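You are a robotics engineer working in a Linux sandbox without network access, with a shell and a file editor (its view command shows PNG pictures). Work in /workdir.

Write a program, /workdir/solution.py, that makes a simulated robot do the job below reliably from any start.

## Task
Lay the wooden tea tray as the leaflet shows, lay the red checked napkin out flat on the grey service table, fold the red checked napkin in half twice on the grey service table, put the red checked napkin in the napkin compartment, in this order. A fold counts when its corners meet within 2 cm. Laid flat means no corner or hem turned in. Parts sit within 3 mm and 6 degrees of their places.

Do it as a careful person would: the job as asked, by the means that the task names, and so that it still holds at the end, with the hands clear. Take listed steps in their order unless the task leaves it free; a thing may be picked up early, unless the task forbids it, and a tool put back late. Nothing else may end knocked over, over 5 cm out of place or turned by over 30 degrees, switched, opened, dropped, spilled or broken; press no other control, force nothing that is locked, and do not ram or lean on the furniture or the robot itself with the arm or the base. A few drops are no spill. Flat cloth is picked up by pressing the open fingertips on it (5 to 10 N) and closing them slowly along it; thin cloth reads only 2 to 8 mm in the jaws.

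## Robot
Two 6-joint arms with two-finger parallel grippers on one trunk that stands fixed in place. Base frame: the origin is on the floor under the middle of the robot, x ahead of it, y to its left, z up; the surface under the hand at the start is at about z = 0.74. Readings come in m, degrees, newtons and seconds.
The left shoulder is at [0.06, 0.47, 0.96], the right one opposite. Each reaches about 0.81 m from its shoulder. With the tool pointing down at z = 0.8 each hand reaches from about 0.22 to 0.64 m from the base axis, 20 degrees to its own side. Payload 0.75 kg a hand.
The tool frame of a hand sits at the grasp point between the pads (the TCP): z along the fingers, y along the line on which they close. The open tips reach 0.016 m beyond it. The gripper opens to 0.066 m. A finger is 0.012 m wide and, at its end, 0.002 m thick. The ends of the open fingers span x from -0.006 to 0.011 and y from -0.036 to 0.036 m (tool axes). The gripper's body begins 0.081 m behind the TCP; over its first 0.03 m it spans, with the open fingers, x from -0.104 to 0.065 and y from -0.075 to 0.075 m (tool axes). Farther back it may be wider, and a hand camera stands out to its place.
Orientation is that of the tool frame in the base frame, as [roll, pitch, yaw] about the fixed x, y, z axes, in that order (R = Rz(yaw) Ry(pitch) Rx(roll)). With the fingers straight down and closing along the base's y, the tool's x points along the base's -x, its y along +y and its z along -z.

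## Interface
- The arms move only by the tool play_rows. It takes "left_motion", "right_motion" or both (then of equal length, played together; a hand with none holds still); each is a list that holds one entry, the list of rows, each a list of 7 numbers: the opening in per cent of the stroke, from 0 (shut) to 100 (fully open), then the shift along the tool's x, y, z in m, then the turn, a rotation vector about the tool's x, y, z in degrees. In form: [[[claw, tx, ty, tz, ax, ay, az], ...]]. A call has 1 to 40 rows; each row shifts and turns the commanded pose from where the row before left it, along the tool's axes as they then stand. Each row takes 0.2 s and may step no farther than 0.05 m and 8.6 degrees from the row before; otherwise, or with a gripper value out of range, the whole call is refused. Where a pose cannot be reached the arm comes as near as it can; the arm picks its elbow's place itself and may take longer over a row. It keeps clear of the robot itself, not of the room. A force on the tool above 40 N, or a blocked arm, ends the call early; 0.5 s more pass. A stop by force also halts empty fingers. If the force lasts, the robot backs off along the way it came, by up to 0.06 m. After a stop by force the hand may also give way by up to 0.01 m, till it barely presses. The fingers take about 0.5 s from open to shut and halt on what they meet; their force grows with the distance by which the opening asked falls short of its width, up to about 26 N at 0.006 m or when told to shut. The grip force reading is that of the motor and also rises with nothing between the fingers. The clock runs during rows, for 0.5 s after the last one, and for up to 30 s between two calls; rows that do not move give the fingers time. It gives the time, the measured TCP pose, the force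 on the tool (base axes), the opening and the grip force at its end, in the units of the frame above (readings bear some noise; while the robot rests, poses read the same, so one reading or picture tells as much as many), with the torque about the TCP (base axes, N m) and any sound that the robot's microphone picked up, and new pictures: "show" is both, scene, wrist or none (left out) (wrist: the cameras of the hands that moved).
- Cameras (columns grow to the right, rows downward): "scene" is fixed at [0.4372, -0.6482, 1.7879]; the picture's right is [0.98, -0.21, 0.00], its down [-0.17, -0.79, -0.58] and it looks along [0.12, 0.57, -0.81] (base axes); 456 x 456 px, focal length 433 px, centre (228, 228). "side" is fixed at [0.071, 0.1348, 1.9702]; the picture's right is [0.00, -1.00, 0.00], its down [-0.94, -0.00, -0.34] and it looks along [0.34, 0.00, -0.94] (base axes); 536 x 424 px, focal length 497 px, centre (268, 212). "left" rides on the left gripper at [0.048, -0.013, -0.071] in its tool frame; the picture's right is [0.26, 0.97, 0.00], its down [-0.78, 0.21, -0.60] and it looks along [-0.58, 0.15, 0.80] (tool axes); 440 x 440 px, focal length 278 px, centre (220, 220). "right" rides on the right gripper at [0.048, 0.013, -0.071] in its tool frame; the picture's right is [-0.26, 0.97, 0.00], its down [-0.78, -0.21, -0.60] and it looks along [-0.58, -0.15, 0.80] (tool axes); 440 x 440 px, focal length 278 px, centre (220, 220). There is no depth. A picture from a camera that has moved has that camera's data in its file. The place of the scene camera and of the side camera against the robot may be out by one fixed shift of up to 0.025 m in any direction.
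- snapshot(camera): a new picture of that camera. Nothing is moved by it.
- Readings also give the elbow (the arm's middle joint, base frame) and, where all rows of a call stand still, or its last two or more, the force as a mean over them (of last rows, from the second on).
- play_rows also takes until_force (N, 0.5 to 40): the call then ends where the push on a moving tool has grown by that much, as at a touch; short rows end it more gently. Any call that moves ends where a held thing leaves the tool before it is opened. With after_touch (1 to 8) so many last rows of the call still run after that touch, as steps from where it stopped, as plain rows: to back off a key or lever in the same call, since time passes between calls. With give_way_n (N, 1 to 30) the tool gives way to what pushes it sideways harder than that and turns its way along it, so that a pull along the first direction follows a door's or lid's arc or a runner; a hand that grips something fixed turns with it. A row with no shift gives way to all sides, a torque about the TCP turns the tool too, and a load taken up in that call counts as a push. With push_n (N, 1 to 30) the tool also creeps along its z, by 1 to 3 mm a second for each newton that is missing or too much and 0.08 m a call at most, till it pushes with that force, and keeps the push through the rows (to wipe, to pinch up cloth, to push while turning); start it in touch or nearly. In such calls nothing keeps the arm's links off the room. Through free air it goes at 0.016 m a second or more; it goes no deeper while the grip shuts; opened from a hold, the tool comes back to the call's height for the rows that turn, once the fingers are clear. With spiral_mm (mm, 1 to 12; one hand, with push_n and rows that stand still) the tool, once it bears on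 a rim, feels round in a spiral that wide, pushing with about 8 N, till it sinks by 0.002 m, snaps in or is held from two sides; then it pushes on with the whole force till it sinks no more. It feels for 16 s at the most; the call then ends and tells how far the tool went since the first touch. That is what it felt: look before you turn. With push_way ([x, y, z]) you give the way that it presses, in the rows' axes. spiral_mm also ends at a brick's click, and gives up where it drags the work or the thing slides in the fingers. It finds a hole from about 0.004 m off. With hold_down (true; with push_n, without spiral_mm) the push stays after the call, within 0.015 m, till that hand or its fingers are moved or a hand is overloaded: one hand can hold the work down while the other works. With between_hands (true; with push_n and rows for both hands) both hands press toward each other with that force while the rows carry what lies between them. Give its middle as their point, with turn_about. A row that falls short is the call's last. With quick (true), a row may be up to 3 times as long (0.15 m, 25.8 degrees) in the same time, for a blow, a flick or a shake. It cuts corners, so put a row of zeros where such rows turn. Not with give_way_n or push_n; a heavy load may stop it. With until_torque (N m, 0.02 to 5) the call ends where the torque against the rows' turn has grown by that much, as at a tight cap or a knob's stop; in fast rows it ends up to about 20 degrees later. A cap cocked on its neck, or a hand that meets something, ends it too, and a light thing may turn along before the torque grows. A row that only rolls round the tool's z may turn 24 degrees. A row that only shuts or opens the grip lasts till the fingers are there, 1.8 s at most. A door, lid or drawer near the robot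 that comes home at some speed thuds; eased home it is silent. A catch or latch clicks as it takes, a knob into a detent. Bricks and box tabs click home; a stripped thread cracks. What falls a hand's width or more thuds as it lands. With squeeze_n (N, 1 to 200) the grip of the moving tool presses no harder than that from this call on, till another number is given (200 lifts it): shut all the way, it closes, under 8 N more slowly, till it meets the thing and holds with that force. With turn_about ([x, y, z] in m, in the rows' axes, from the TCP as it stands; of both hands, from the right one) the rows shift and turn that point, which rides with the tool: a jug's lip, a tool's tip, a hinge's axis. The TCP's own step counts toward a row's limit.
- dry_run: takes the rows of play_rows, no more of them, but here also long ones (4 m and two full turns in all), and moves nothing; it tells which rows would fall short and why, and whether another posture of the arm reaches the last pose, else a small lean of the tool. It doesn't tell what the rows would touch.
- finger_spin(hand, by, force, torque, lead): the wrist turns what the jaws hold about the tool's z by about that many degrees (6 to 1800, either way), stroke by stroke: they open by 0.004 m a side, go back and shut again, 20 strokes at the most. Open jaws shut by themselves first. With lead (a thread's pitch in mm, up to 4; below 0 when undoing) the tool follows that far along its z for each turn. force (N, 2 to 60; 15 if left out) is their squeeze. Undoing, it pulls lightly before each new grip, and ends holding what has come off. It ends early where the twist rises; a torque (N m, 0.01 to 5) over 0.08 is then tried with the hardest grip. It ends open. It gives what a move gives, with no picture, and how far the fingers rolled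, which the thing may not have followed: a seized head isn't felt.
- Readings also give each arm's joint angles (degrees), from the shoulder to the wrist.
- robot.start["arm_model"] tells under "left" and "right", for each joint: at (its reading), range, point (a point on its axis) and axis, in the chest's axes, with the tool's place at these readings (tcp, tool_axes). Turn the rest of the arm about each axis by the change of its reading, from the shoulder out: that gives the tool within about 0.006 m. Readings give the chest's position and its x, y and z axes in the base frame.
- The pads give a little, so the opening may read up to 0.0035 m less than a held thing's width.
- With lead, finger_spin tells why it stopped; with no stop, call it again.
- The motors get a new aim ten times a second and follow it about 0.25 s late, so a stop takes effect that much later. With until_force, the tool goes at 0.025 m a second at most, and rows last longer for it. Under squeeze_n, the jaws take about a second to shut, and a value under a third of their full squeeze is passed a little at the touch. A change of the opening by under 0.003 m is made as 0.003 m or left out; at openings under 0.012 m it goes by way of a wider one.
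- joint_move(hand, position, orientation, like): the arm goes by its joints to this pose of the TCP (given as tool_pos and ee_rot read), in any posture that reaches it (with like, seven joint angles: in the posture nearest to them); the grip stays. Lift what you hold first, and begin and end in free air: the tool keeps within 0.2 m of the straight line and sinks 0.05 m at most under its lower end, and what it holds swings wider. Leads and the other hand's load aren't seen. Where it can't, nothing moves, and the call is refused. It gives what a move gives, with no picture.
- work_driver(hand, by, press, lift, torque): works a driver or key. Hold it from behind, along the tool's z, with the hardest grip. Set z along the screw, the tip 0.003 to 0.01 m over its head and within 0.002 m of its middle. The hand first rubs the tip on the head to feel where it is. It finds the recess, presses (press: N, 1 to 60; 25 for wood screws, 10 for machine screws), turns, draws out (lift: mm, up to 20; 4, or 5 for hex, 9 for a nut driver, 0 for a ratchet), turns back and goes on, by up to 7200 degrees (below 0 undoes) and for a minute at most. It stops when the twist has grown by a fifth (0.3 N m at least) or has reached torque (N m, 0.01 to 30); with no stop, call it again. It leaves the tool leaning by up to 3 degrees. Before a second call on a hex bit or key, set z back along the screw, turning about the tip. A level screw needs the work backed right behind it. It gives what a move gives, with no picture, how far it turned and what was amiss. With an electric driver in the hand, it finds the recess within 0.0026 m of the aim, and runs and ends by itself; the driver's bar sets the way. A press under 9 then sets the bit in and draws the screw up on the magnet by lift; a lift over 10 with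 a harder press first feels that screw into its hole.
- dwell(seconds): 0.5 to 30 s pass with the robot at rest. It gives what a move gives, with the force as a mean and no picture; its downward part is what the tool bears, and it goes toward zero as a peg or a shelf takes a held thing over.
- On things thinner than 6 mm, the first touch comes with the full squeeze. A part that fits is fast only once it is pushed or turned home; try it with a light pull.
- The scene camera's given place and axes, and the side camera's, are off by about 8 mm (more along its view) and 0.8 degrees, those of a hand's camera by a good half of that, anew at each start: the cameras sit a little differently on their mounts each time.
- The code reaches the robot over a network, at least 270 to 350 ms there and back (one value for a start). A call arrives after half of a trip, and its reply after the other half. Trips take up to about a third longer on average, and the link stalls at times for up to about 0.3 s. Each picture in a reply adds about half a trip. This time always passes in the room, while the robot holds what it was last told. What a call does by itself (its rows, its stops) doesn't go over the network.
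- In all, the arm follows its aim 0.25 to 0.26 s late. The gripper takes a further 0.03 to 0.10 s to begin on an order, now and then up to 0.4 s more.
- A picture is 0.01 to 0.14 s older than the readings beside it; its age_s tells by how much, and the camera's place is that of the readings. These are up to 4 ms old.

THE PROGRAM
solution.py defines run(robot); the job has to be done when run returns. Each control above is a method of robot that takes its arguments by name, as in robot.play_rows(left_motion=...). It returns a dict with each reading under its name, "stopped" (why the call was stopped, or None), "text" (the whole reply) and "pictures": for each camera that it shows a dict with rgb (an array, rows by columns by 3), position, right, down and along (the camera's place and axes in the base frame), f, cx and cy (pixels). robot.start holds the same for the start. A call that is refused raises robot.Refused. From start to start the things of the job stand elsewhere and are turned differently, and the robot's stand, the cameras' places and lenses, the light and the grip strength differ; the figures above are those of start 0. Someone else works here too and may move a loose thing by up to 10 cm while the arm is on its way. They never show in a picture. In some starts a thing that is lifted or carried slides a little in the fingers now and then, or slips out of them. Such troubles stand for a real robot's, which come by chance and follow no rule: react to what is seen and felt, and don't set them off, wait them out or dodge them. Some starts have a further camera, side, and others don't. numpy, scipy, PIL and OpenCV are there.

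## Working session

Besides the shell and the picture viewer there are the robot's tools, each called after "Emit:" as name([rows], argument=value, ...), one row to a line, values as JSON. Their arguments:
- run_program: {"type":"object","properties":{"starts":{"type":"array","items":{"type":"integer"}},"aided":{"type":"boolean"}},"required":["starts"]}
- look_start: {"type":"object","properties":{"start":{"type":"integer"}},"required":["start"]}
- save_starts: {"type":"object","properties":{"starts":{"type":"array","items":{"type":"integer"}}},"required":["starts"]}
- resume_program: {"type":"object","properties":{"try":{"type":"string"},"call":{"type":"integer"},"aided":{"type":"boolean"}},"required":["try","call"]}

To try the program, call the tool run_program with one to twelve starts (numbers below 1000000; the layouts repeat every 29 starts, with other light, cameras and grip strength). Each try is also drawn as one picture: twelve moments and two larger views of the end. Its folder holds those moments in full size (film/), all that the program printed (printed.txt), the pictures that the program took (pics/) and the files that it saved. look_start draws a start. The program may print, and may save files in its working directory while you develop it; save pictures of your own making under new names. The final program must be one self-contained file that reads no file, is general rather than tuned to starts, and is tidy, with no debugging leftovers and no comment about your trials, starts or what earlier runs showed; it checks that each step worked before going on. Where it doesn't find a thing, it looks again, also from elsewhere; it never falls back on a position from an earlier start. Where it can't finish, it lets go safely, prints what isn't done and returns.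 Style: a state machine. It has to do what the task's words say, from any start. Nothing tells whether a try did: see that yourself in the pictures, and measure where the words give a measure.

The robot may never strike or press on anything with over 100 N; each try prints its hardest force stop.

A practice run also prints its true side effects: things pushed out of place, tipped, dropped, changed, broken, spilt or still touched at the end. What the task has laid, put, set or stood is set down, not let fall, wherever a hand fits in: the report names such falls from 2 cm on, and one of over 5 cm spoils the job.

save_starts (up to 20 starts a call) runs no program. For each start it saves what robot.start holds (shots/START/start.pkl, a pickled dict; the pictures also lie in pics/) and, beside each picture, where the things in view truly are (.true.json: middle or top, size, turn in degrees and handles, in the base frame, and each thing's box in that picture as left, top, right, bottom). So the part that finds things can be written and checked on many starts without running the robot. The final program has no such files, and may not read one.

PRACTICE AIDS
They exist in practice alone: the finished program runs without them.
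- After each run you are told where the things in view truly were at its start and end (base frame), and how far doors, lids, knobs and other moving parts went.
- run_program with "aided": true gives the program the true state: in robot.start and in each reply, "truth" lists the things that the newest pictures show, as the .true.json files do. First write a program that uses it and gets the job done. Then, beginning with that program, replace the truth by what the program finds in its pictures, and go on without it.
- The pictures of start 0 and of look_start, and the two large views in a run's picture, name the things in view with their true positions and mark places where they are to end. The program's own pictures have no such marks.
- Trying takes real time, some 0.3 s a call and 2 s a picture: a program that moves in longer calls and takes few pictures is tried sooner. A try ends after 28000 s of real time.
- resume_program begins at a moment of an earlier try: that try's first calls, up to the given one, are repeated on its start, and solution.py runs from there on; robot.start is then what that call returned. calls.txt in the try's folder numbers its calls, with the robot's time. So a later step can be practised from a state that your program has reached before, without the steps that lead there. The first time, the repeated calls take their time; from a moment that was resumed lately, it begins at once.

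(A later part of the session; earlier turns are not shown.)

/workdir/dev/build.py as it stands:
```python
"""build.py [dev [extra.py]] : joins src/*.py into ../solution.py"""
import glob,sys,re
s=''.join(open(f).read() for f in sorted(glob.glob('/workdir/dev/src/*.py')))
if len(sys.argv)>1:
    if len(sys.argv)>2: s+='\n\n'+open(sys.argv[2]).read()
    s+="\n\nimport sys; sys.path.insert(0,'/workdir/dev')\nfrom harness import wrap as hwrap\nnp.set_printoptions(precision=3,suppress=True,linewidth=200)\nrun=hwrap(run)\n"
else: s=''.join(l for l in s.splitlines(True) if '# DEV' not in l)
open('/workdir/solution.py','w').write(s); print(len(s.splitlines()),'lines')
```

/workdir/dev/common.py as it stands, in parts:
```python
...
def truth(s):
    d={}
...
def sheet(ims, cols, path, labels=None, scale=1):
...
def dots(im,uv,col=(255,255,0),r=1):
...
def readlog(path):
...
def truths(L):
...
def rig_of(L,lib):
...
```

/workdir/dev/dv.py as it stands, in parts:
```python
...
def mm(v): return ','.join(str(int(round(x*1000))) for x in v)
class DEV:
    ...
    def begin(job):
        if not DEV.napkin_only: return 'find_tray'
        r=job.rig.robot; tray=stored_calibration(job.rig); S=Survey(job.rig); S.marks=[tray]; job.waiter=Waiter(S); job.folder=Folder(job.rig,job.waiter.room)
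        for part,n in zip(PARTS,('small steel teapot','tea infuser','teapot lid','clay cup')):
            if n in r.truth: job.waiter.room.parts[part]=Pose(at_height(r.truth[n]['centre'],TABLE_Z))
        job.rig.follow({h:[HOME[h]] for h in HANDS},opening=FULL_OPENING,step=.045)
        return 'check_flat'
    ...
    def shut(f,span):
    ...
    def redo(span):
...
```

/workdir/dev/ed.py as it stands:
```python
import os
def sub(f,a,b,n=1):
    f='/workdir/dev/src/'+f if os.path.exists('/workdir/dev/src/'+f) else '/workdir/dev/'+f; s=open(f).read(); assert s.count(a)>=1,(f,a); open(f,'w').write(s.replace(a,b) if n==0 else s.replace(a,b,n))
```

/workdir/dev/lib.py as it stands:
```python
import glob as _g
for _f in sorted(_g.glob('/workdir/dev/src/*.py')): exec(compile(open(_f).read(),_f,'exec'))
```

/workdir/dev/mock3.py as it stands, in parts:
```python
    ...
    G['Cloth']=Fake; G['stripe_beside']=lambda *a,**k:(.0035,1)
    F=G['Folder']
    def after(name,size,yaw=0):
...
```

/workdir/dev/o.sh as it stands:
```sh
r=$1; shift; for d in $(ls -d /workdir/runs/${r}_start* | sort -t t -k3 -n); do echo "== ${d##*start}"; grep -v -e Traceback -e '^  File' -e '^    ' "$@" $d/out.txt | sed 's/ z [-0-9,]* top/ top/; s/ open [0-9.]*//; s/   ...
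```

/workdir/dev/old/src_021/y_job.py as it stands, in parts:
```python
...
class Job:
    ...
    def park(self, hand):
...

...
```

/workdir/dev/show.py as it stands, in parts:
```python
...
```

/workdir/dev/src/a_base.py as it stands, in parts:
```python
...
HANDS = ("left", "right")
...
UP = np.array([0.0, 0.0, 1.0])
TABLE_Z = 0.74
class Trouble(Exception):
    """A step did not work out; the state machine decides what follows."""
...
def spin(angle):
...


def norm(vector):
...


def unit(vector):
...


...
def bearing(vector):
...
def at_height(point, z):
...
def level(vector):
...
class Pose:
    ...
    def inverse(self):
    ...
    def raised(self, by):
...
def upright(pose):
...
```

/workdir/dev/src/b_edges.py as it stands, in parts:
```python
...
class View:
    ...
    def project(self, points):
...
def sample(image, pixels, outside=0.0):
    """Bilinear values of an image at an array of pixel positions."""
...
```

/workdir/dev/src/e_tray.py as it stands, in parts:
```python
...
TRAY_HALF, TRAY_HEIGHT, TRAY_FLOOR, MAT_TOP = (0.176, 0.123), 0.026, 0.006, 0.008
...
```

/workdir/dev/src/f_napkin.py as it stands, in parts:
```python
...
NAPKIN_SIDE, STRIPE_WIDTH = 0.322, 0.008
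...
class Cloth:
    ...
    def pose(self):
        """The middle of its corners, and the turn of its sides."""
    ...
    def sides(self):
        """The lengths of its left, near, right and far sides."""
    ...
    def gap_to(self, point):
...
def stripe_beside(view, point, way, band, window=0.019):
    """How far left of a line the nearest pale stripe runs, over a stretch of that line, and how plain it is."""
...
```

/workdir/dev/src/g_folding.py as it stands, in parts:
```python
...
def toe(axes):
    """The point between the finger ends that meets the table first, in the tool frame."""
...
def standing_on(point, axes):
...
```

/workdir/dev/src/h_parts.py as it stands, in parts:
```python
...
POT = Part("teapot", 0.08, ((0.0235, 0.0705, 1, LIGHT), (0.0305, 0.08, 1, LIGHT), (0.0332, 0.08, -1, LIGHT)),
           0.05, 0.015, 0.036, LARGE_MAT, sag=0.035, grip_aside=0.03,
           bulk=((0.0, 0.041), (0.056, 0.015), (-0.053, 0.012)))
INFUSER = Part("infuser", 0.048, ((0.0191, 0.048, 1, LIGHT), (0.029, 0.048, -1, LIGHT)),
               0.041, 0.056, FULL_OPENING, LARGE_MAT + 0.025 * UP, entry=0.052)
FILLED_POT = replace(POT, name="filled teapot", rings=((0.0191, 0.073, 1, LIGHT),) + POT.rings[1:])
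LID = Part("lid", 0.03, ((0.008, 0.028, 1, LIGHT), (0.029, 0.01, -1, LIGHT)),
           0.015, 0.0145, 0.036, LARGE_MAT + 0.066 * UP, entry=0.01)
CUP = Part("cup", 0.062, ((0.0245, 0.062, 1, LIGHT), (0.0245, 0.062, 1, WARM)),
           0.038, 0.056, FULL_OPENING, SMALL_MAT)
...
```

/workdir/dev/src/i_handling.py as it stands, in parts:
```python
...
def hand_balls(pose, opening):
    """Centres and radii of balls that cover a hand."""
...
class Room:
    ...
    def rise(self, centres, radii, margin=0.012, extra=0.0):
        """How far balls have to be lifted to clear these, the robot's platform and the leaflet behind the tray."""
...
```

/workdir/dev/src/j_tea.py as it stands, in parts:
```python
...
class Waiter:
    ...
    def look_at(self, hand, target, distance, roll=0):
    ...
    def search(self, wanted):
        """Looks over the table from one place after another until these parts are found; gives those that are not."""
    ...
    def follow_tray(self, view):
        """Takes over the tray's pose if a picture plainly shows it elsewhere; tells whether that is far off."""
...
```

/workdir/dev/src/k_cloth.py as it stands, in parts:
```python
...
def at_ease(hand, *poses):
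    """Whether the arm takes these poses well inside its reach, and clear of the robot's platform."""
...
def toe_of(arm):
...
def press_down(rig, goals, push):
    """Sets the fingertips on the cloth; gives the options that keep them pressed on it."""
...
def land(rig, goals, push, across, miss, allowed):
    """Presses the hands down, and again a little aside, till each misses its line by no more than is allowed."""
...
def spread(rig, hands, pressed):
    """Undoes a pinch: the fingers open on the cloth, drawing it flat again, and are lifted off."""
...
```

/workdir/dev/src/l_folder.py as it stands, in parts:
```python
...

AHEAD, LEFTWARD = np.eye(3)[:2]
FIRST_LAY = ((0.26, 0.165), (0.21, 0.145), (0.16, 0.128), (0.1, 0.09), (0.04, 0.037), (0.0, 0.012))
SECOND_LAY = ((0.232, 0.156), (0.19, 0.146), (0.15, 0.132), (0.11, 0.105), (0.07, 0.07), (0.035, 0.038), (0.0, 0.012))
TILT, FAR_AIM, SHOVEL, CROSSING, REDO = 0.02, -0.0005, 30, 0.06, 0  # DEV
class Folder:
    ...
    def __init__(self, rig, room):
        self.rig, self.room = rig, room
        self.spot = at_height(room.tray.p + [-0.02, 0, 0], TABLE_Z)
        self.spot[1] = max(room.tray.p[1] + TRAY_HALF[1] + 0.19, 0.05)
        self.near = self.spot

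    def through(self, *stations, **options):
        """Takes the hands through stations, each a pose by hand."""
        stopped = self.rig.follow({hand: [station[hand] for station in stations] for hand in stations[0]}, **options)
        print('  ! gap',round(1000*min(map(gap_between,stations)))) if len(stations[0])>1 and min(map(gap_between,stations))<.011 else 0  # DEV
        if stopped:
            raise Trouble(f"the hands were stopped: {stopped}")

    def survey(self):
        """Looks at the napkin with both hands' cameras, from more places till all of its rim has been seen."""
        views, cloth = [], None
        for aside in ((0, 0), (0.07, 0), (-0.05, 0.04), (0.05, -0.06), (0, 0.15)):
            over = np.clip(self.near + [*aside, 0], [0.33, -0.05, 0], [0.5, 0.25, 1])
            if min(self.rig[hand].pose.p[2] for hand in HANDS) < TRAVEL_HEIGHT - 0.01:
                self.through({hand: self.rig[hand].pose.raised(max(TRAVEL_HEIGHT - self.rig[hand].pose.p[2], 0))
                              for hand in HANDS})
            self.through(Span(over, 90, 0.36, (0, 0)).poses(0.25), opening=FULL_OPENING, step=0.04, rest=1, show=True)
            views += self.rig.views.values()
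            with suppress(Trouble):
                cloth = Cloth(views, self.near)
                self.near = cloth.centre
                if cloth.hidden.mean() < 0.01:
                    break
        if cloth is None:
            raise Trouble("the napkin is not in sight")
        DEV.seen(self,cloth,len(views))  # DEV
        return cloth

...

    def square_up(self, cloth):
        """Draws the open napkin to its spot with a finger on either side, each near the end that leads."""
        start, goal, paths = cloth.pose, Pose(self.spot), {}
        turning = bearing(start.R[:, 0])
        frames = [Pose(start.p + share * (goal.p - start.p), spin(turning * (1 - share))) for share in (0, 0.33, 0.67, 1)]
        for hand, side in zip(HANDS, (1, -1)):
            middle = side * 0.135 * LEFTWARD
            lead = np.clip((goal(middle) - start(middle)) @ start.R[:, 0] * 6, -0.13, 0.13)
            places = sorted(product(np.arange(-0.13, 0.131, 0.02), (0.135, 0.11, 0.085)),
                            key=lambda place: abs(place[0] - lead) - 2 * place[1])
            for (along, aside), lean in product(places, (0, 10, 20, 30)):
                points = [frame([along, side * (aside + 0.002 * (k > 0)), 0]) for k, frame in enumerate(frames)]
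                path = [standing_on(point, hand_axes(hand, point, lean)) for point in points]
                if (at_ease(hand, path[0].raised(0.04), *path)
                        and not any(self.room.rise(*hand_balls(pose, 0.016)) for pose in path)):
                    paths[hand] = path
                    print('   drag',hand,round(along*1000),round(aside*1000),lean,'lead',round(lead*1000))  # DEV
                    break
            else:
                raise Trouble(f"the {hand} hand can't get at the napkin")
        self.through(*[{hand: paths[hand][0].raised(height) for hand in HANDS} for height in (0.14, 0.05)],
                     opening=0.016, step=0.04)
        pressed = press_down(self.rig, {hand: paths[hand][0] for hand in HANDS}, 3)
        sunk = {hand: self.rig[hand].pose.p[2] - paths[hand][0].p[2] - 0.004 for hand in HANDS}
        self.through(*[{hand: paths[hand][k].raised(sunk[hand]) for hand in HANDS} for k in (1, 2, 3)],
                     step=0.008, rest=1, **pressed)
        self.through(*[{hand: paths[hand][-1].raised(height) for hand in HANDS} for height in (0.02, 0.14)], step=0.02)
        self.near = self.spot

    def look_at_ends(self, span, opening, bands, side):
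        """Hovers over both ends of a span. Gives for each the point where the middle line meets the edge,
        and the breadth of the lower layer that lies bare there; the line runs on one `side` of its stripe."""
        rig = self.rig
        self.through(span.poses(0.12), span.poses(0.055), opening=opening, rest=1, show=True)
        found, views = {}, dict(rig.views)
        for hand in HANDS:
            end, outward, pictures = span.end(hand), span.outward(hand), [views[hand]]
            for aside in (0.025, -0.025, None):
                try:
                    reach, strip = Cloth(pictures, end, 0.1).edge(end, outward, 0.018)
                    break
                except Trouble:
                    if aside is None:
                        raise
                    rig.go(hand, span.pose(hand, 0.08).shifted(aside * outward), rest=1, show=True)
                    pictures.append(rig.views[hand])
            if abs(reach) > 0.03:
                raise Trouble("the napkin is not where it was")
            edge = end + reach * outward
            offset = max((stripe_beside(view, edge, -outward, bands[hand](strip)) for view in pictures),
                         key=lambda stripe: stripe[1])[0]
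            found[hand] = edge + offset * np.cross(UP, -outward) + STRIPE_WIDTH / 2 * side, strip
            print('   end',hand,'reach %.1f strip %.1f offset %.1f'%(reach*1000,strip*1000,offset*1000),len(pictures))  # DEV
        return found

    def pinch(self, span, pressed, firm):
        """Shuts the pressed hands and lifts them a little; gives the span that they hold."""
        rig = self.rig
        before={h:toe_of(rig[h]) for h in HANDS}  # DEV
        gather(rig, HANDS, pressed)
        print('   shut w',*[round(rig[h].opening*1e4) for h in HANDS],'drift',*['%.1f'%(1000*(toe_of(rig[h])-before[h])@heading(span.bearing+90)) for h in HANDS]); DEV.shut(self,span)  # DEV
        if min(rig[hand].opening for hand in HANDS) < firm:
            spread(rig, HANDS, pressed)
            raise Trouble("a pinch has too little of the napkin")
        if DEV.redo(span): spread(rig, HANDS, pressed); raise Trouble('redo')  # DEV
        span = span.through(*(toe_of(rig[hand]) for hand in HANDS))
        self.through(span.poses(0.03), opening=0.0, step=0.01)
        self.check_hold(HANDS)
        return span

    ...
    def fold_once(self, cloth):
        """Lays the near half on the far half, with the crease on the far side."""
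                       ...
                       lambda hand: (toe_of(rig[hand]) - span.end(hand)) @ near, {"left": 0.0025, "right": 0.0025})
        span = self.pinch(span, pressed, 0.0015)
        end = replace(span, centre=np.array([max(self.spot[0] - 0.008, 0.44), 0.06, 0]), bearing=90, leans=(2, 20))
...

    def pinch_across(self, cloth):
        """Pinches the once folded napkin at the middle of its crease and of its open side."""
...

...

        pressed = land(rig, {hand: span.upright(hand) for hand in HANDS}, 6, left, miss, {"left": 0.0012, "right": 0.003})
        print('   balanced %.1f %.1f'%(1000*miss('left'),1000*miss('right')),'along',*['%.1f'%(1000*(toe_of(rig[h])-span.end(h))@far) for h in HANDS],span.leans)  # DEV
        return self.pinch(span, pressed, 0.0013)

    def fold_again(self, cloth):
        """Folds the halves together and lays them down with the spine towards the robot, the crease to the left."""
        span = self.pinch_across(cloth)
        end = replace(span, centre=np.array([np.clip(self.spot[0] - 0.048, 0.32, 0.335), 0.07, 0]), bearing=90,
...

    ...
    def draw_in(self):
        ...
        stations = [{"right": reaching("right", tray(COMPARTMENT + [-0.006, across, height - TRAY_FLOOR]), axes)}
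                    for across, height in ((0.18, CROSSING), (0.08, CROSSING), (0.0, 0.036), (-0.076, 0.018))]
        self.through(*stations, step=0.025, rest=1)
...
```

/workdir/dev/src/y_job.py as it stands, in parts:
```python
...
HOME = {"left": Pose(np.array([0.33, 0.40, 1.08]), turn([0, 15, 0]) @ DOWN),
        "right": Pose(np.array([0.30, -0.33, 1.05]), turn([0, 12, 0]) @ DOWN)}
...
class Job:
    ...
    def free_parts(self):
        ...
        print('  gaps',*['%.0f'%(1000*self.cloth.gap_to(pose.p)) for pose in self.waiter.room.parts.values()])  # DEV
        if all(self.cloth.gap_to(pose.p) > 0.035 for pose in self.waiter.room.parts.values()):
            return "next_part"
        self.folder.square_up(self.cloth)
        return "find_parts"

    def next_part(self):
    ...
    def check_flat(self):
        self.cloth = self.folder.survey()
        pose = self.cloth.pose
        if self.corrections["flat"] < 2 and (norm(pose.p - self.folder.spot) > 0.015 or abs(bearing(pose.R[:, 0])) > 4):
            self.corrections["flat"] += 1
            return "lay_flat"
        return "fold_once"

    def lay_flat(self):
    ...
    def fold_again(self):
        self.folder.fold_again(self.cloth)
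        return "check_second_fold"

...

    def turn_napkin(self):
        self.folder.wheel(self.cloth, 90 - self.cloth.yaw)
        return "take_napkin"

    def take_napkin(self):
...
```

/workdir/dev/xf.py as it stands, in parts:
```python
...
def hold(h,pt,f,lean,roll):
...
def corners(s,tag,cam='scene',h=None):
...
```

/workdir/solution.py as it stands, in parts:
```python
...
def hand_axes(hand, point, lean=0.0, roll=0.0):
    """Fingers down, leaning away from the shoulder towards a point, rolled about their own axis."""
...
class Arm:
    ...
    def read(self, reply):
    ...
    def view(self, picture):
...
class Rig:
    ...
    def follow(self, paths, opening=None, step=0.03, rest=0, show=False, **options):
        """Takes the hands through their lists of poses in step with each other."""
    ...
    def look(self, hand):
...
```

View /workdir/view/a.png

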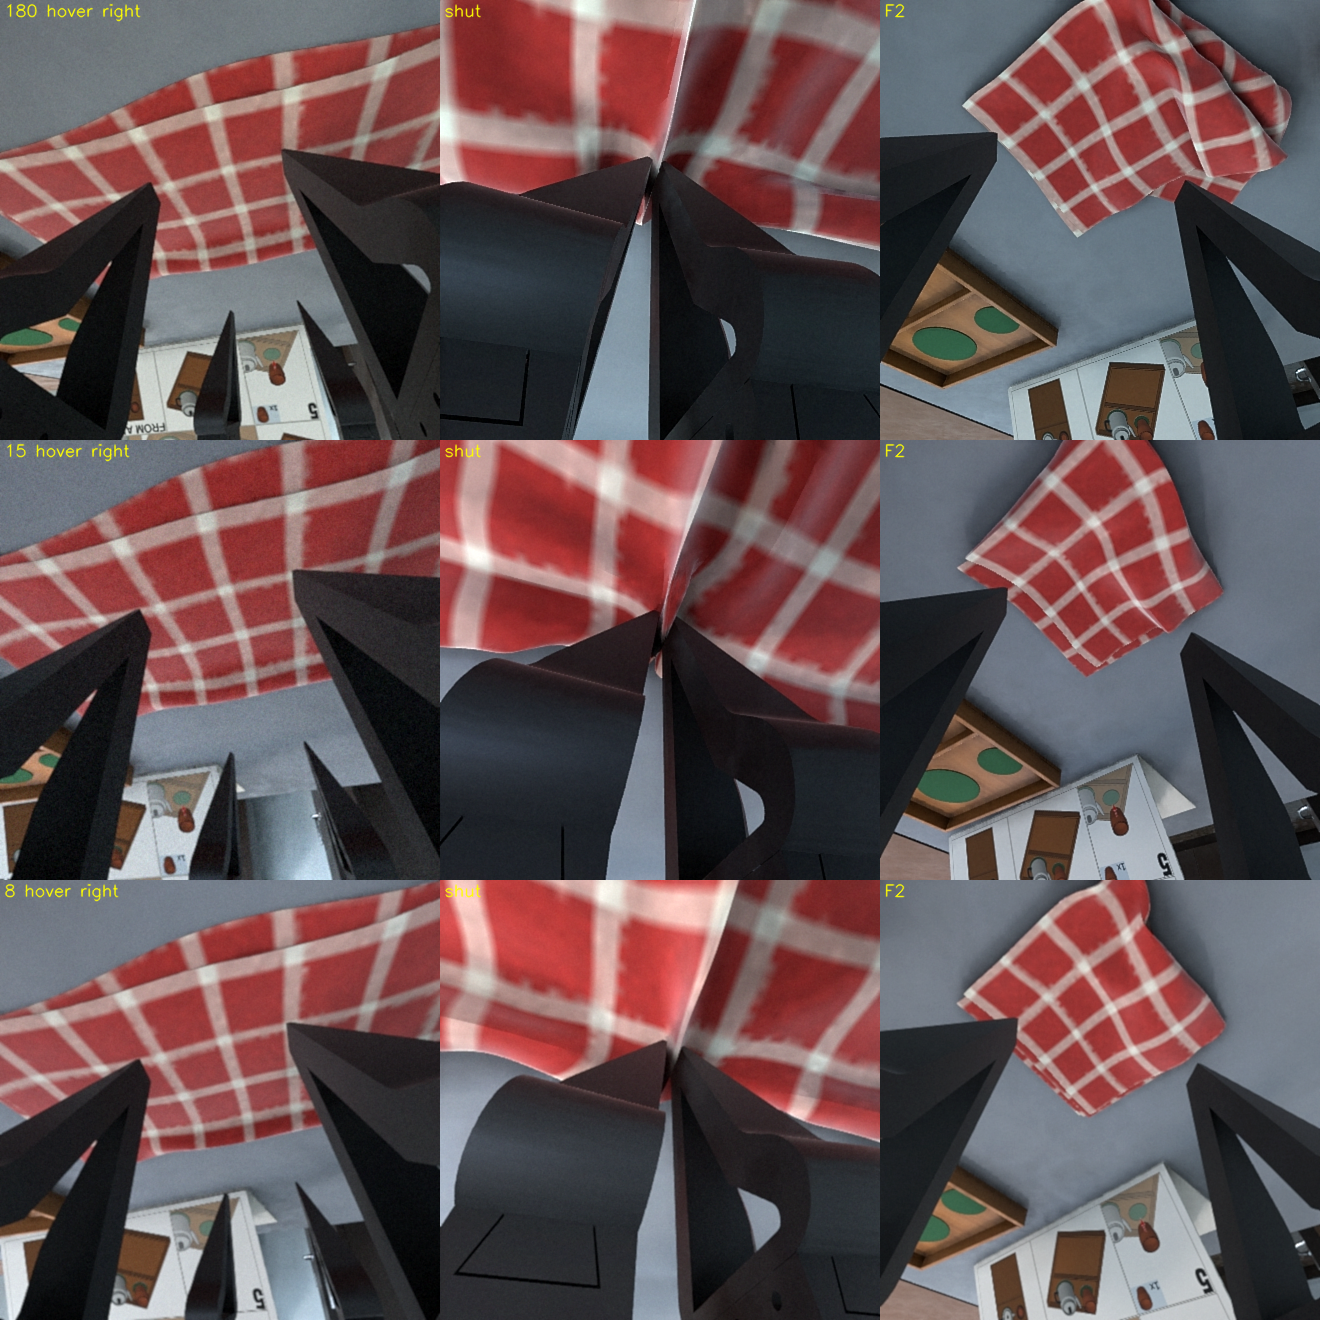

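```bash
cd /workdir/dev; cat t_shut.py; python3 - <<'EOF'
from common import *
for k in range(29):
    T=truth(k); t=T.get('tea tray leaflet'); tr=T.get('wooden tea tray')
    if t and tr and k>=12: print(k,np.array(t['centre'])-tr['centre'],t['size'],t['yaw'],t.get('tilt'))
EOF
for r in 031 032 033; do ls /workdir/runs | grep ^$r | head -1; done; sh o.sh 033 | grep -e == -e 'F2' -e lay | head -8
```

```text
import sys,re; runs=sys.argv[1:]; sys.argv=['x','8']
from xx import *
import lib
from common import readlog,truths,rig_of,sheet,dots
rows=[];ims=[]
for d in sorted(sum([glob.glob(f'/workdir/runs/{r}_start*') for r in runs],[])):
    txt=open(d+'/out.txt').read(); m=re.search(r'F2 done.*0-3 (\S+),(\S+) +1-2 (\S+),(\S+) +2-3 (\S+),(\S+)',txt); f=re.search(r'F2 strip.*seen (\S+),.*shut (\S+),\S+ w (\d+) (\d+)',txt)
    if not m: continue
    L=readlog(d); rig=rig_of(L,vars(lib)); i=[i for i,e in enumerate(L) if e['tag']=='shut2' and 'left' in e['pictures']][0]; e=L[i]; a=rig['left']; a.read(e); v=a.view(e['pictures']['left']); P=a.pose
    p=P(toe(P.R)); n=unit(level(P.R[:,1])); n*=np.sign(n[1]); inw=np.cross(UP,n)
    pre=[x for x in L[:i] if 'left' in x['pictures']][-1]; a.read(pre); v0=a.view(pre['pictures']['left']); p0=a.pose(toe(a.pose.R)); r0=slope(a); a.read(e)
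    o=[]
    for sg,c in((1,.015),(-1,.024)):
        dd,q=stripe_at(v,p+sg*(c+.008)*n,inw,(.012,.022),TABLE_Z+.003); o.append((sg*(c+.008)+dd*np.cross(UP,inw)@n)*1e3)
    s0=[stripe_at(v0,p0,inw,b)[0]*1e3 for b in((.008,.02),(.022,.034),(.036,.048))]
    rows.append([int(d.split('start')[1]),int(m[6]),int(m[6])+int(m[4])-int(m[2]),*o,*s0,(p-p0)@n*1e3,(p-p0)@inw*1e3,int(f[3]),int(f[4])])
    a_=np.arange(-.05,.05,.0004); b_=np.arange(-.02,.06,.0004)[::-1,None,None]
    px=v.project(at_height(p,.743)-a_[:,None]*-n+b_*inw); im=np.dstack([sample(v.rgb[...,k].astype(np.float32),px) for k in range(3)]); im=np.ascontiguousarray(np.clip(im*(110/im.mean())**.7,0,255).astype(np.uint8))
    for x in o: dots(im,[125+x/.4,(60-17)/.4],(0,255,0),2)
    ims.append(im)
R=np.array(rows); k=np.argsort(R[:,1]); print('start skew outer L R s0 s1 s2 shut in wl wr'); print(R[k].round(1))
for j in range(3,R.shape[1]): print(j,np.corrcoef(R[:,1],R[:,j])[0,1].round(2),np.corrcoef(R[:,2],R[:,j])[0,1].round(2),end=' | ')
sheet([ims[i] for i in k],6,'/workdir/view/a.png',['%d: %d'%tuple(R[i,:2]) for i in k])
14 [0.318 0.193 0.12 ] [0.42, 0.193, 0.265] -95.0 0
16 [0.332 0.23  0.12 ] [0.42, 0.193, 0.265] -87.0 0
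22 [0.303 0.121 0.12 ] [0.42, 0.193, 0.265] -87.0 0
23 [0.355 0.155 0.12 ] [0.42, 0.193, 0.265] -90.0 0
24 [0.309 0.135 0.12 ] [0.42, 0.193, 0.265] -91.0 0
031_start15
032_start15
033_start15
== 8
 F2 strip 15 land 0,2 seen -3,2 along -2,1 shut 1,-1 w 65 36 len 135
lay 0-3 -5,-7 1-2 -15,-2 2-3 3,-5 max 15 Z 1,4,2,1 top 25 w 23 34
 ! lay 32 ["right handan: row 4 (row 4: the arm would meet the robot's body; short by 0"]
F2 done 0-3 -5,-7 1-2 -15,-2 2-3 3,-5 max 15 Z 1,4,2,1 top 29 w
== 9
 F2 strip 16 land 0,0 seen -3,-1 along -2,2 shut 0,-1 w 24 32 len 132
 ! lay 11 []
```

```bash
cd /workdir/dev; cat > t_shut2.py <<'EOF'
import sys,re,glob; runs=sys.argv[1:]
from lib import *
import lib
from common import readlog,truths,rig_of,sheet,dots
np.set_printoptions(precision=1,suppress=True,linewidth=200)
rows=[];ims=[]
for d in sorted(sum([glob.glob(f'/workdir/runs/{r}_start*') for r in runs],[])):
    txt=open(d+'/out.txt').read()
    m=re.search(r'F2 done.*0-3 (\S+),(\S+) +1-2 (\S+),(\S+) +2-3 (\S+),(\S+)',txt); sg=1
    if m: v=[int(m[k]) for k in(2,4,6)]
    else:
        m=re.search(r'open \S+ (\S+),(\S+) \| (\S+),(\S+) \| (\S+),(\S+) MAX (\d+)',txt)
        if not m or int(m[7])>60: continue
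        v=[int(m[k]) for k in(1,3,5)]; v=[-x for x in v]
    L=readlog(d); rig=rig_of(L,vars(lib)); ii=[i for i,e in enumerate(L) if e['tag']=='shut2' and 'left' in e['pictures']]
    if not ii: continue
    i=ii[-1]; e=L[i]; a=rig['left']; a.read(e); view=a.view(e['pictures']['left']); P=a.pose; w=a.opening
    p=P(toe(P.R)); n=unit(level(P.R[:,1])); n*=np.sign(n[1]); inw=np.cross(UP,n)
    pre=[x for x in L[:i] if 'left' in x['pictures']][-1]; a.read(pre); v0=a.view(pre['pictures']['left']); p0=a.pose(toe(a.pose.R))
    o=[]
    for s_,c in((1,.024),(-1,.03)):
        dd,q=stripe_beside(view,p+s_*c*n,inw,(.012,.024),.016); o.append((s_*c-dd)*1e3)
    s0=stripe_beside(v0,p0,inw,(.022,.034))[0]*1e3-4
    rows.append([int(d.split('/')[-1][:3]),int(d.split('start')[1]),v[2],v[2]+v[1]-v[0],*o,(o[0]+o[1])/2,o[0]-o[1],s0,(p-p0)@n*1e3,w*1e4])
    a_=np.arange(-.05,.05,.0005); b_=np.arange(-.02,.06,.0005)[::-1,None,None]
    px=view.project(at_height(p,.743)+a_[:,None]*n+b_*inw); im=np.dstack([sample(view.rgb[...,k].astype(np.float32),px) for k in range(3)]); im=np.ascontiguousarray(np.clip(im*(110/im.mean())**.7,0,255).astype(np.uint8))
    for x in o: dots(im,[100+x/.5,(60-18)/.5],(0,255,0),2)
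    ims.append(im)
R=np.array(rows); k=np.argsort(R[:,2]); print('run start inner outer L R mid sep seen drift w'); print(R[k].round(1))
for j in range(4,R.shape[1]): print(j,np.corrcoef(R[:,2],R[:,j])[0,1].round(2),np.corrcoef(R[:,3],R[:,j])[0,1].round(2),end=' | ')
sheet([ims[i] for i in k],6,'/workdir/view/a.png',['%d: %d'%tuple(R[i,1:3]) for i in k])
EOF
python3 t_shut2.py 033 034; grep -n "def say" -A8 xo.py xp.py xq.py xr.py xs.py xt.py xu.py xv.py | head -30
```

```text
run start inner outer L R mid sep seen drift w
[[ 33.   25.  -12.   11.   18.7 -14.    2.4  32.7  -3.2  -1.1  21. ]
 [ 34.   17.  -11.   -8.   16.2 -27.5  -5.6  43.7  -0.7  -0.6  22. ]
 [ 34.  134.   -7.    9.    8.2 -27.3  -9.5  35.5   1.3  -0.3  39. ]
 [ 33.   38.   -7.    8.   18.  -25.5  -3.8  43.5  -0.5  -0.4  46. ]
 [ 33.    8.   -5.    0.   11.  -26.   -7.5  37.   -2.2   0.5  65. ]
 [ 33.   46.   -5.   -3.   17.7 -26.   -4.1  43.7  -2.2  -0.3  36. ]
 [ 34.    8.   -4.  -12.   19.2 -26.5  -3.6  45.7  -2.    0.5  40. ]
 [ 33.   21.   -2.    4.   20.2 -28.3  -4.   48.5   1.5  -4.1  19. ]
 [ 33.    9.   -1.   -7.   17.2 -23.8  -3.3  41.   -2.2   0.1  24. ]
 [ 34.  150.   -1.   -8.   19.  -25.8  -3.4  44.7  -1.7  -1.3  23. ]
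 [ 34.  144.    4.  -11.   21.7 -24.8  -1.5  46.5  -2.5  -1.4  29. ]
 [ 33.   37.    4.   17.   18.  -25.8  -3.9  43.7  -1.7  -1.2  22. ]
 [ 33.   50.    4.   18.   18.5 -25.8  -3.6  44.2  -3.   -0.4  24. ]
 [ 34.  140.    5.   -8.   18.  -25.8  -3.9  43.7  -1.   -1.6  32. ]
 [ 34.  130.    5.   -4.   18.2 -25.5  -3.6  43.7  -0.2   0.5  36. ]
 [ 33.   54.    5.   18.   17.2 -24.8  -3.8  42.   -3.   -2.1  21. ]
 [ 33.   17.    7.   25.   14.7 -25.8  -5.5  40.5  -2.   -1.   31. ]
 [ 34.    9.    7.    5.    8.  -27.3  -9.6  35.2  -2.5  -1.1  28. ]
 [ 34.   21.   11.   -4.   18.2 -24.   -2.9  42.2  -2.5   0.3  24. ]
 [ 33.   44.   11.   10.   18.2 -23.5  -2.6  41.7  -3.7  -1.5  16. ]
 [ 33.   15.   14.   14.   22.2 -20.8   0.7  43.   -2.5  -1.6  42. ]
 [ 34.   15.   28.    6.    8.2 -22.5  -7.1  30.7  -1.7   0.3  35. ]]
4 -0.15 -0.15 | 5 0.1 0.22 | 6 -0.06 0.0 | 7 -0.2 -0.28 | 8 -0.28 -0.17 | 9 0.01 -0.27 | 10 -0.1 -0.12 | xs.py:7:    def say(s,tag,u=None,cam='scene'):
xs.py-8-        s.r.tag=tag
xs.py-9-        if cam: s.r.snapshot(camera=cam)
xs.py-10-        C=s.C()
xs.py-11-        if norm(C[0]-C[1])>.2 and tag.startswith('F1'): return X3.say(s,tag,u,None)
xs.py-12-        P=C@spin(90-(u if u is not None else 90)).T; d=np.linalg.norm(C[:,None]-C,axis=2)
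xs.py-13-        print('%-9s 0-3 %-7s 1-2 %-7s 2-3 %-7s max %d'%(tag,mm((P[0]-P[3])[:2]),mm((P[1]-P[2])[:2]),mm((P[2]-P[3])[:2]),round(d.max()*1000)),'Z',mm(C[:,2]-.74),'top',round(s.N()['top_z']*1000-740),'w',*[round(s.rig[h].opening*1e4) for h in HANDS if s.rig[h].opening<.02])
xs.py-14-    def rolled(s,span,h,z,want):
xs.py-15-        P=span.upright(h,z); ax=heading(span.bearing)
```

View /workdir/view/a.png

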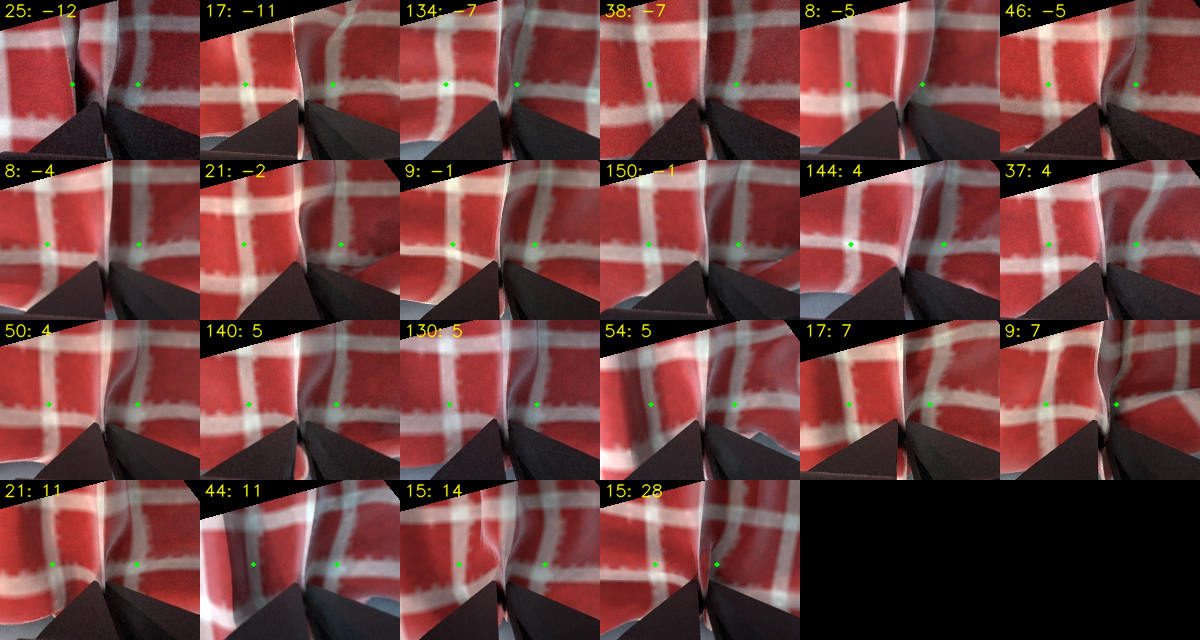

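```bash
cd /workdir/dev; python3 - <<'EOF'
from ed import sub
sub('t_shut2.py',"if m: v=[int(m[k]) for k in(2,4,6)]\n    else:","if not m:")
sub('t_shut2.py',"        v=[int(m[k]) for k in(1,3,5)]; v=[-x for x in v]\n","    V=np.array([int(m[k]) for k in range(1,7)]).reshape(3,2); Q=np.array([V[0],V[1]+V[2],V[2],[0,0]]); mx=np.linalg.norm(Q[:,None]-Q,axis=2).max()\n")
sub('t_shut2.py',"v[2],v[2]+v[1]-v[0],*o,(o[0]+o[1])/2,o[0]-o[1],s0,(p-p0)@n*1e3,w*1e4])","mx,*Q[0],*Q[1],*Q[2],*o,s0,(p-p0)@n*1e3,w*1e4])")
sub('t_shut2.py',"print('run start inner outer L R mid sep seen drift w'); print(R[k].round(1))","print('run start max 0-3(y,u) 1-3 2-3 L R seen drift w'); [print(*['%5.0f'%x for x in r[:9]],*['%5.1f'%x for x in r[9:]]) for r in R[k]]")
sub('t_shut2.py',"for j in range(4,R.shape[1]): print(j,np.corrcoef(R[:,2],R[:,j])[0,1].round(2),np.corrcoef(R[:,3],R[:,j])[0,1].round(2),end=' | ')\n","")
EOF
python3 t_shut2.py 033 034
```

```text
run start max 0-3(y,u) 1-3 2-3 L R seen drift w
   33    21     8    -4     0     0     4     4    -2  20.2 -28.3   1.5  -4.1  19.0
   34   140    10    -3     6     5     1    -5    -2  18.0 -25.8  -1.0  -1.6  32.0
   34   144    11    -9    -1     2    -2    -4    -3  21.7 -24.8  -2.5  -1.4  29.0
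   33    46    11    -8    -2     1    -5     3    -5  17.7 -26.0  -2.2  -0.3  36.0
   34   150    11    -6     6     2    -2     1    -3  19.0 -25.8  -1.7  -1.3  23.0
   34   130    12    -5     9    -1    -1    -5    -3  18.2 -25.5  -0.2   0.5  36.0
   34     8    13    -3     4     9     0     4    -4  19.2 -26.5  -2.0   0.5  40.0
   33    38    13    -5   -12     1    -4     3    -7  18.0 -25.5  -0.5  -0.4  46.0
   33     9    13    -5     9    -4     2     4    -1  17.2 -23.8  -2.2   0.1  24.0
   34    21    14    -2     0     2    -1   -11     4  18.2 -24.0  -2.5   0.3  24.0
   33     8    15    -5    -7   -12    -7     3    -5  11.0 -26.0  -2.2   0.5  65.0
   33    44    16    -4     6    -1    16    -1    11  18.2 -23.5  -3.7  -1.5  16.0
   34     9    16   -11     2   -16    -1    -7    -5   8.0 -27.3  -2.5  -1.1  28.0
   34    17    18     5    -1    13    -6    11   -14  16.2 -27.5  -0.7  -0.6  22.0
   33    37    18    -6   -10     0     7     3     4  18.0 -25.8  -1.7  -1.2  22.0
   33    54    18    -4    -5    -1    13     0     5  17.2 -24.8  -3.0  -2.1  21.0
   33    50    20    -7   -10     2     8     5     4  18.5 -25.8  -3.0  -0.4  24.0
   33    15    21   -10    -5     2     9    -1    14  22.2 -20.8  -2.5  -1.6  42.0
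   33    17    26    -8   -11    -2    14     1     7  14.7 -25.8  -2.0  -1.0  31.0
   34    15    29    -3     6    -9    -2   -28    -8   8.2 -22.5  -1.7   0.3  35.0
   33    25    30    17   -25    26   -14    21   -12  18.7 -14.0  -3.2  -1.1  21.0
   34   134    36     6   -12    -3   -16     7   -35   8.2 -27.3   1.3  -0.3  39.0
```

```bash
cd /workdir/dev; python3 - <<'EOF'
from common import *
L=readlog('034_start144'); truths(L); last=None
for e in L:
    t=e['T']['wooden tea tray']; c=(tuple(t['centre']),t['yaw'])
    if c!=last: print(e['n'],e['tag'],c); last=c
EOF
python3 show.py 034 right "take_napkin#0,check_napkin#0" 144 9 8 130 21 17
```

```text
0 start ((0.488, -0.305, 0.753), -90.0)
12 lay_flat ((0.487, -0.29, 0.753), -93.0)
```

View /workdir/view/a.png

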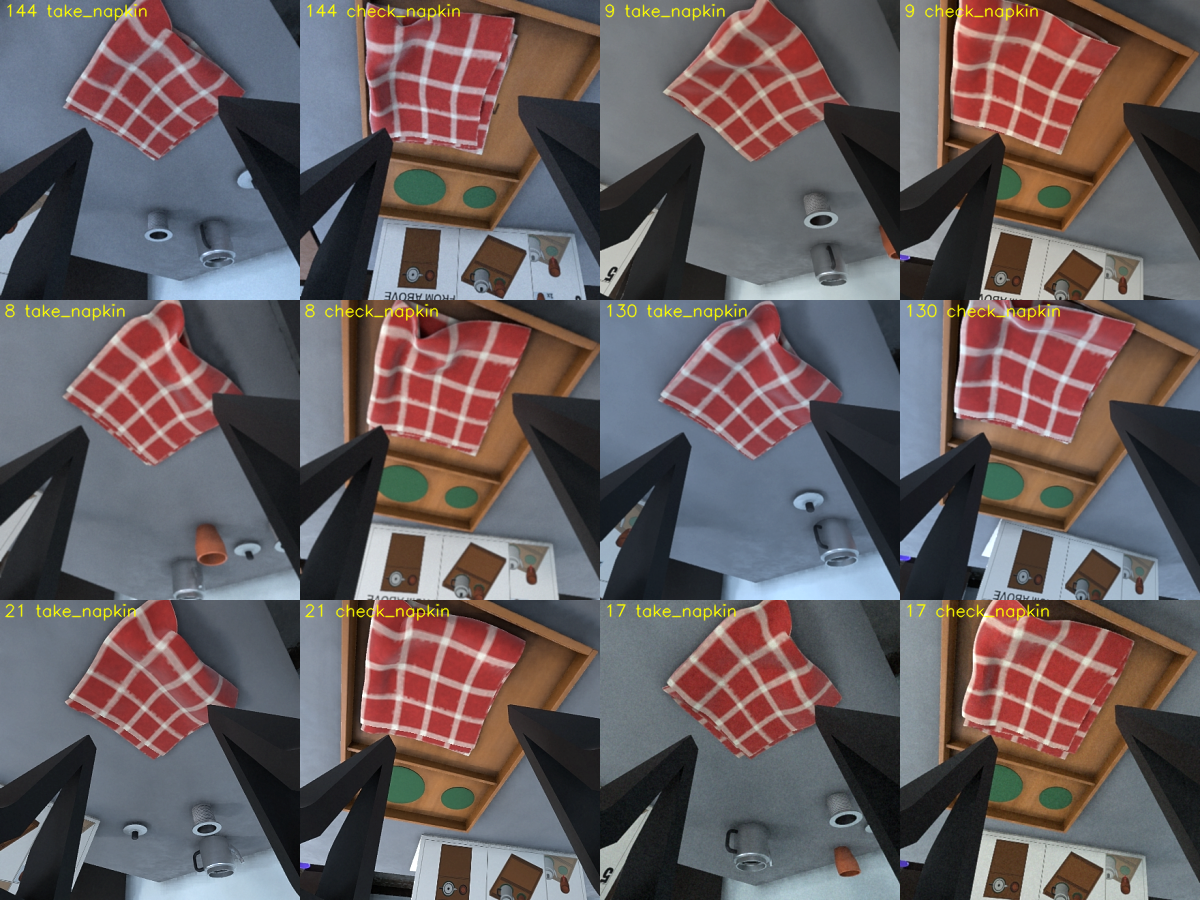

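```bash
cd /workdir/dev; python3 - <<'EOF'
from common import *
import cv2
for k in range(29):
    T=truth(k); N=T.get('red checked napkin')
    if not N: continue
    C=np.array(N['own_corners'])[:,:2].astype(np.float32)
    g={n.split()[-1]:-cv2.pointPolygonTest(C,tuple(map(float,T[n]['centre'][:2])),True) for n in('small steel teapot','tea infuser','teapot lid','clay cup') if n in T}
    g={n:round(v*1000) for n,v in g.items() if v<.06}
    if g: print(k,g,end='; ')
EOF
python3 - <<'EOF'
from ed import sub
s=open('/workdir/dev/src/l_folder.py').read()
a=s.index('    def square_up(self, cloth):'); b=s.index('    def look_at_ends(')
s=s[:a]+'''    def lies_flat(self, cloth):
        """Whether the napkin lies open and smooth on its spot."""
        pose = cloth.pose
        return (cloth.area > 0.96 * NAPKIN_SIDE ** 2 and cloth.sides.min() > NAPKIN_SIDE - 0.009
                and norm(pose.p - self.spot) < 0.02 and abs(bearing(pose.R[:, 0])) < 5)

    def towing(self, hand, cloth):
        """The way along which a finger of this hand takes a corner on its side to where it belongs.

        Cloth follows a pull and buckles under a push, so it is the corner that has to go more outwards.
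        """
        start, goal, options = cloth.pose, Pose(self.spot), []
        for index in (0, 1) if hand == "left" else (3, 2):
            signs = CORNER_SIGNS[index]
            corner = signs * NAPKIN_SIDE / 2
            slack = start.inverse()(at_height(cloth.corners[index], TABLE_Z)) - corner
            pull = (goal(corner) - start(corner + slack)) @ start.R @ signs
            options += [(pull - 0.5 * sum(inset), corner - signs * [*inset, 0], slack, signs)
                        for inset in product(np.arange(0.03, 0.17, 0.02), (0.026, 0.05, 0.075))]
        for (_, place, slack, signs), lean in product(sorted(options, key=lambda option: -option[0]), (0, 10, -10, 20, -20, 30)):
            points = [Pose(start.p + share * (goal.p - start.p), spin(bearing(start.R[:, 0]) * (1 - share)))
                      (place + (1 - share) * slack + 0.001 * share * signs) for share in (0, 0.33, 0.67, 1)]
            path = [standing_on(point, hand_axes(hand, point, lean)) for point in points]
            if at_ease(hand, path[0].raised(0.04), *path) and not any(self.room.rise(*hand_balls(pose, 0.016)) for pose in path):
                print('   drag',hand,mm(place[:2]),lean,'by',mm((points[-1]-points[0])[:2]))  # DEV
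                return path
        raise Trouble(f"the {hand} hand can't get at the napkin")

    def square_up(self, cloth):
        """Draws the open napkin to its spot, and smooth, under a fingertip of each hand."""
        paths = {hand: self.towing(hand, cloth) for hand in HANDS}
        self.through(*[{hand: paths[hand][0].raised(height) for hand in HANDS} for height in (0.14, 0.05)],
                     opening=0.016, step=0.04)
        pressed = press_down(self.rig, {hand: paths[hand][0] for hand in HANDS}, 3)
        sunk = {hand: self.rig[hand].pose.p[2] - paths[hand][0].p[2] - 0.004 for hand in HANDS}
        self.through(*[{hand: paths[hand][k].raised(sunk[hand]) for hand in HANDS} for k in (1, 2, 3)],
                     step=0.008, rest=1, **pressed)
        self.through(*[{hand: paths[hand][-1].raised(height) for hand in HANDS} for height in (0.02, 0.14)], step=0.02)
        self.near = self.spot

'''+s[b:]
open('/workdir/dev/src/l_folder.py','w').write(s)
sub('l_folder.py','''        self.spot = at_height(room.tray.p + [-0.02, 0, 0], TABLE_Z)
        self.spot[1] = max(room.tray.p[1] + TRAY_HALF[1] + 0.19, 0.05)
        self.near = self.spot
''','''        self.near = self.spot

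    @property
    def spot(self):
        """Where the napkin is laid out: beside the tray, and short of any tea things that still stand beyond."""
        wall = self.room.tray.p[1] + TRAY_HALF[1]
        halfway = [(wall + pose.p[1] - 0.035) / 2 for pose in self.room.parts.values() if pose.p[1] > wall + 0.3]
        return np.array([self.room.tray.p[0] - 0.02, max(min([max(wall + 0.19, 0.05)] + halfway), wall + 0.175), TABLE_Z])
''')
sub('l_folder.py','''AHEAD, LEFTWARD = np.eye(3)[:2]
''','''AHEAD, LEFTWARD = np.eye(3)[:2]
CORNER_SIGNS = np.array([[1, 1, 0], [-1, 1, 0], [-1, -1, 0], [1, -1, 0]])
''')
sub('l_folder.py','((0, 0), (0.07, 0), (-0.05, 0.04), (0.05, -0.06), (0, 0.15))','((0, 0), (0.07, 0), (-0.07, 0.02), (0.05, -0.06), (0, 0.15))')
sub('l_folder.py','(-0.076, 0.018)','(-0.058, 0.018)')
sub('l_folder.py','(0.0, 0.036)','(0.01, 0.036)')
# pinch checks
sub('l_folder.py','''    def pinch(self, span, pressed, firm):
        """Shuts the pressed hands and lifts them a little; gives the span that they hold."""''','''    def pinch(self, span, pressed, sound):
        """Shuts the pressed hands and, if the pinches are sound, lifts them a little; gives the span that they hold."""''')
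sub('l_folder.py','''        if min(rig[hand].opening for hand in HANDS) < firm:
            spread(rig, HANDS, pressed)
            raise Trouble("a pinch has too little of the napkin")
        if DEV.redo(span): spread(rig, HANDS, pressed); raise Trouble('redo')  # DEV
''','''        if min(rig[hand].opening for hand in HANDS) < 0.0014 or not sound():
            spread(rig, HANDS, pressed)
            raise Trouble("a pinch hasn't taken the napkin as it should")
''')
sub('l_folder.py','span = self.pinch(span, pressed, 0.0015)','span = self.pinch(span, pressed, lambda: True)')
sub('l_folder.py','''        pressed = land(rig, {hand: span.upright(hand) for hand in HANDS}, 6, left, miss''','''        def sound():
            """Both layers are in the right hand, and the left one has drawn in as much from either side."""
            view, point = rig.look("left"), toe_of(rig["left"])
            stripes = [aside - stripe_beside(view, point + aside * left, -far, (0.012, 0.024), 0.016)[0] for aside in (0.024, -0.03)]
            print('   stripes',mm(stripes))  # DEV
            return not choosy or (rig["right"].opening > 0.0025 and np.allclose(stripes, (0.0183, -0.0258), atol=0.0038))

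        pressed = land(rig, {hand: span.upright(hand) for hand in HANDS}, 6, left, miss''')
sub('l_folder.py','return self.pinch(span, pressed, 0.0013)','return self.pinch(span, pressed, sound)')
sub('l_folder.py','def pinch_across(self, cloth):','def pinch_across(self, cloth, choosy):')
sub('l_folder.py','def fold_again(self, cloth):','def fold_again(self, cloth, choosy):')
sub('l_folder.py','span = self.pinch_across(cloth)','span = self.pinch_across(cloth, choosy)')
sub('l_folder.py',"; DEV.shut(self,span)","")
sub('y_job.py','''        self.folder.fold_again(self.cloth)
''','''        self.corrections["second fold"] += 1
        self.folder.fold_again(self.cloth, choosy=self.corrections["second fold"] <= 3)
''')
sub('y_job.py','''        pose = self.cloth.pose
        if self.corrections["flat"] < 2 and (norm(pose.p - self.folder.spot) > 0.015 or abs(bearing(pose.R[:, 0])) > 4):
            self.corrections["flat"] += 1
            return "lay_flat"
        return "fold_once"
''','''        if not self.folder.lies_flat(self.cloth) and self.corrections["flat"] < 4:
            self.corrections["flat"] += 1
            return "lay_flat"
        del self.corrections["flat"]
        return "find_parts" if self.part else "fold_once"
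''')
sub('y_job.py','''        if all(self.cloth.gap_to(pose.p) > 0.035 for pose in self.waiter.room.parts.values()):
            return "next_part"
        self.folder.square_up(self.cloth)
        return "find_parts"
''','''        return "lay_flat" if any(self.cloth.gap_to(pose.p) < 0.035 for pose in self.waiter.room.parts.values()) else "next_part"
''')
sub('y_job.py','''    def turn_napkin(self):
''','''    def turn_napkin(self):
        self.rig.park("left")
        self.waiter.follow_tray(self.waiter.look_at("right", self.waiter.room.tray([0.03, 0, 0.01]), 0.28))
''')
sub('dv.py',"        job.rig.follow({h:[HOME","        job.waiter.laid=[POT,INFUSER,FILLED_POT,LID,CUP]\n        job.rig.follow({h:[HOME")
EOF
cat > n1.py <<'EOF'
exec(open('/workdir/dev/dv.py').read())
DEV.napkin_only=True; DEV.verbose=False
EOF
sed -i "s/^    F=G\['Folder'\]/    F=G['Folder']; G['Waiter'].follow_tray=lambda s,v:None/" mock3.py
python3 build.py dev n1.py; python3 mock3.py 8 5 14 18 15 28 24 26 6 17 9 21 >/dev/null; cd /tmp/mock; for k in 8 5 14 18 15 28 24 26 6 17 9 21; do echo $k $(grep -e drag -e Error -e "can't" out$k.txt); done; cat out8.txt | grep -v saw | tail -12
```

```text
1 {'lid': 44}; 2 {'teapot': 45, 'infuser': 57}; 3 {'lid': 33}; 4 {'infuser': 19}; 6 {'cup': 52}; 10 {'infuser': 48}; 12 {'lid': 30}; 14 {'lid': 48}; 16 {'infuser': 40}; 18 {'cup': 34}; 19 {'lid': 45}; 20 {'teapot': 36}; 21 {'infuser': 48, 'lid': 30}; 22 {'infuser': 33}; 23 {'infuser': 55}; 24 {'lid': 16}; 25 {'lid': 34}; 26 {'lid': -6}; 27 {'cup': 50}; 28 {'infuser': 37}; 1943 lines
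8 drag left -131,135 -20 by -53,-24 drag right -111,-135 0 by -68,-28
5 drag left -131,135 0 by 24,52 drag right -131,-111 -20 by -64,34
14 drag left 131,135 0 by 64,-51 drag right 131,-111 30 by 20,-57
18 drag left 111,135 10 by -22,48 drag right 91,-111 20 by 84,12
15 drag left -131,135 0 by -19,17 drag right -131,-135 0 by -74,9
28 drag left -131,135 0 by 19,24 drag right -131,-111 0 by -32,17
24 drag left -111,135 -20 by -112,-55 drag right -111,-135 0 by -29,-70
26 drag left 131,135 30 by -37,20 drag right 131,-135 20 by 66,-2
6 drag left 131,135 0 by 35,0 drag right 131,-111 20 by 46,-2
17 drag left -131,135 -10 by 38,-13 drag right -131,-135 0 by -24,-22
9 drag left -131,135 0 by 11,26 drag right -131,-135 -20 by -51,16
21 drag left -131,135 0 by -27,-68 drag right -131,-135 0 by -35,-70
fold_again: a pinch hasn't taken the napkin as it should
   end left reach 12.0 strip 15.0 offset 3.5 1
   end right reach 6.0 strip 15.0 offset 3.5 1
   land 0.0 -2.8
   balanced 0.0 -5.2 along -7.1 -4.2 (8, 18)
   shut w 20 20 drift -0.0 0.0
   stripes 20,-34
   held w 20 20
   shovel True gap 21 fw 0 [-0.   -0.07 -1.  ] [-0.   -1.    0.07]
   in [ 1.4 17.4 -2.8]
   spine w 20
  in box 0,0 tray 0,0
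```

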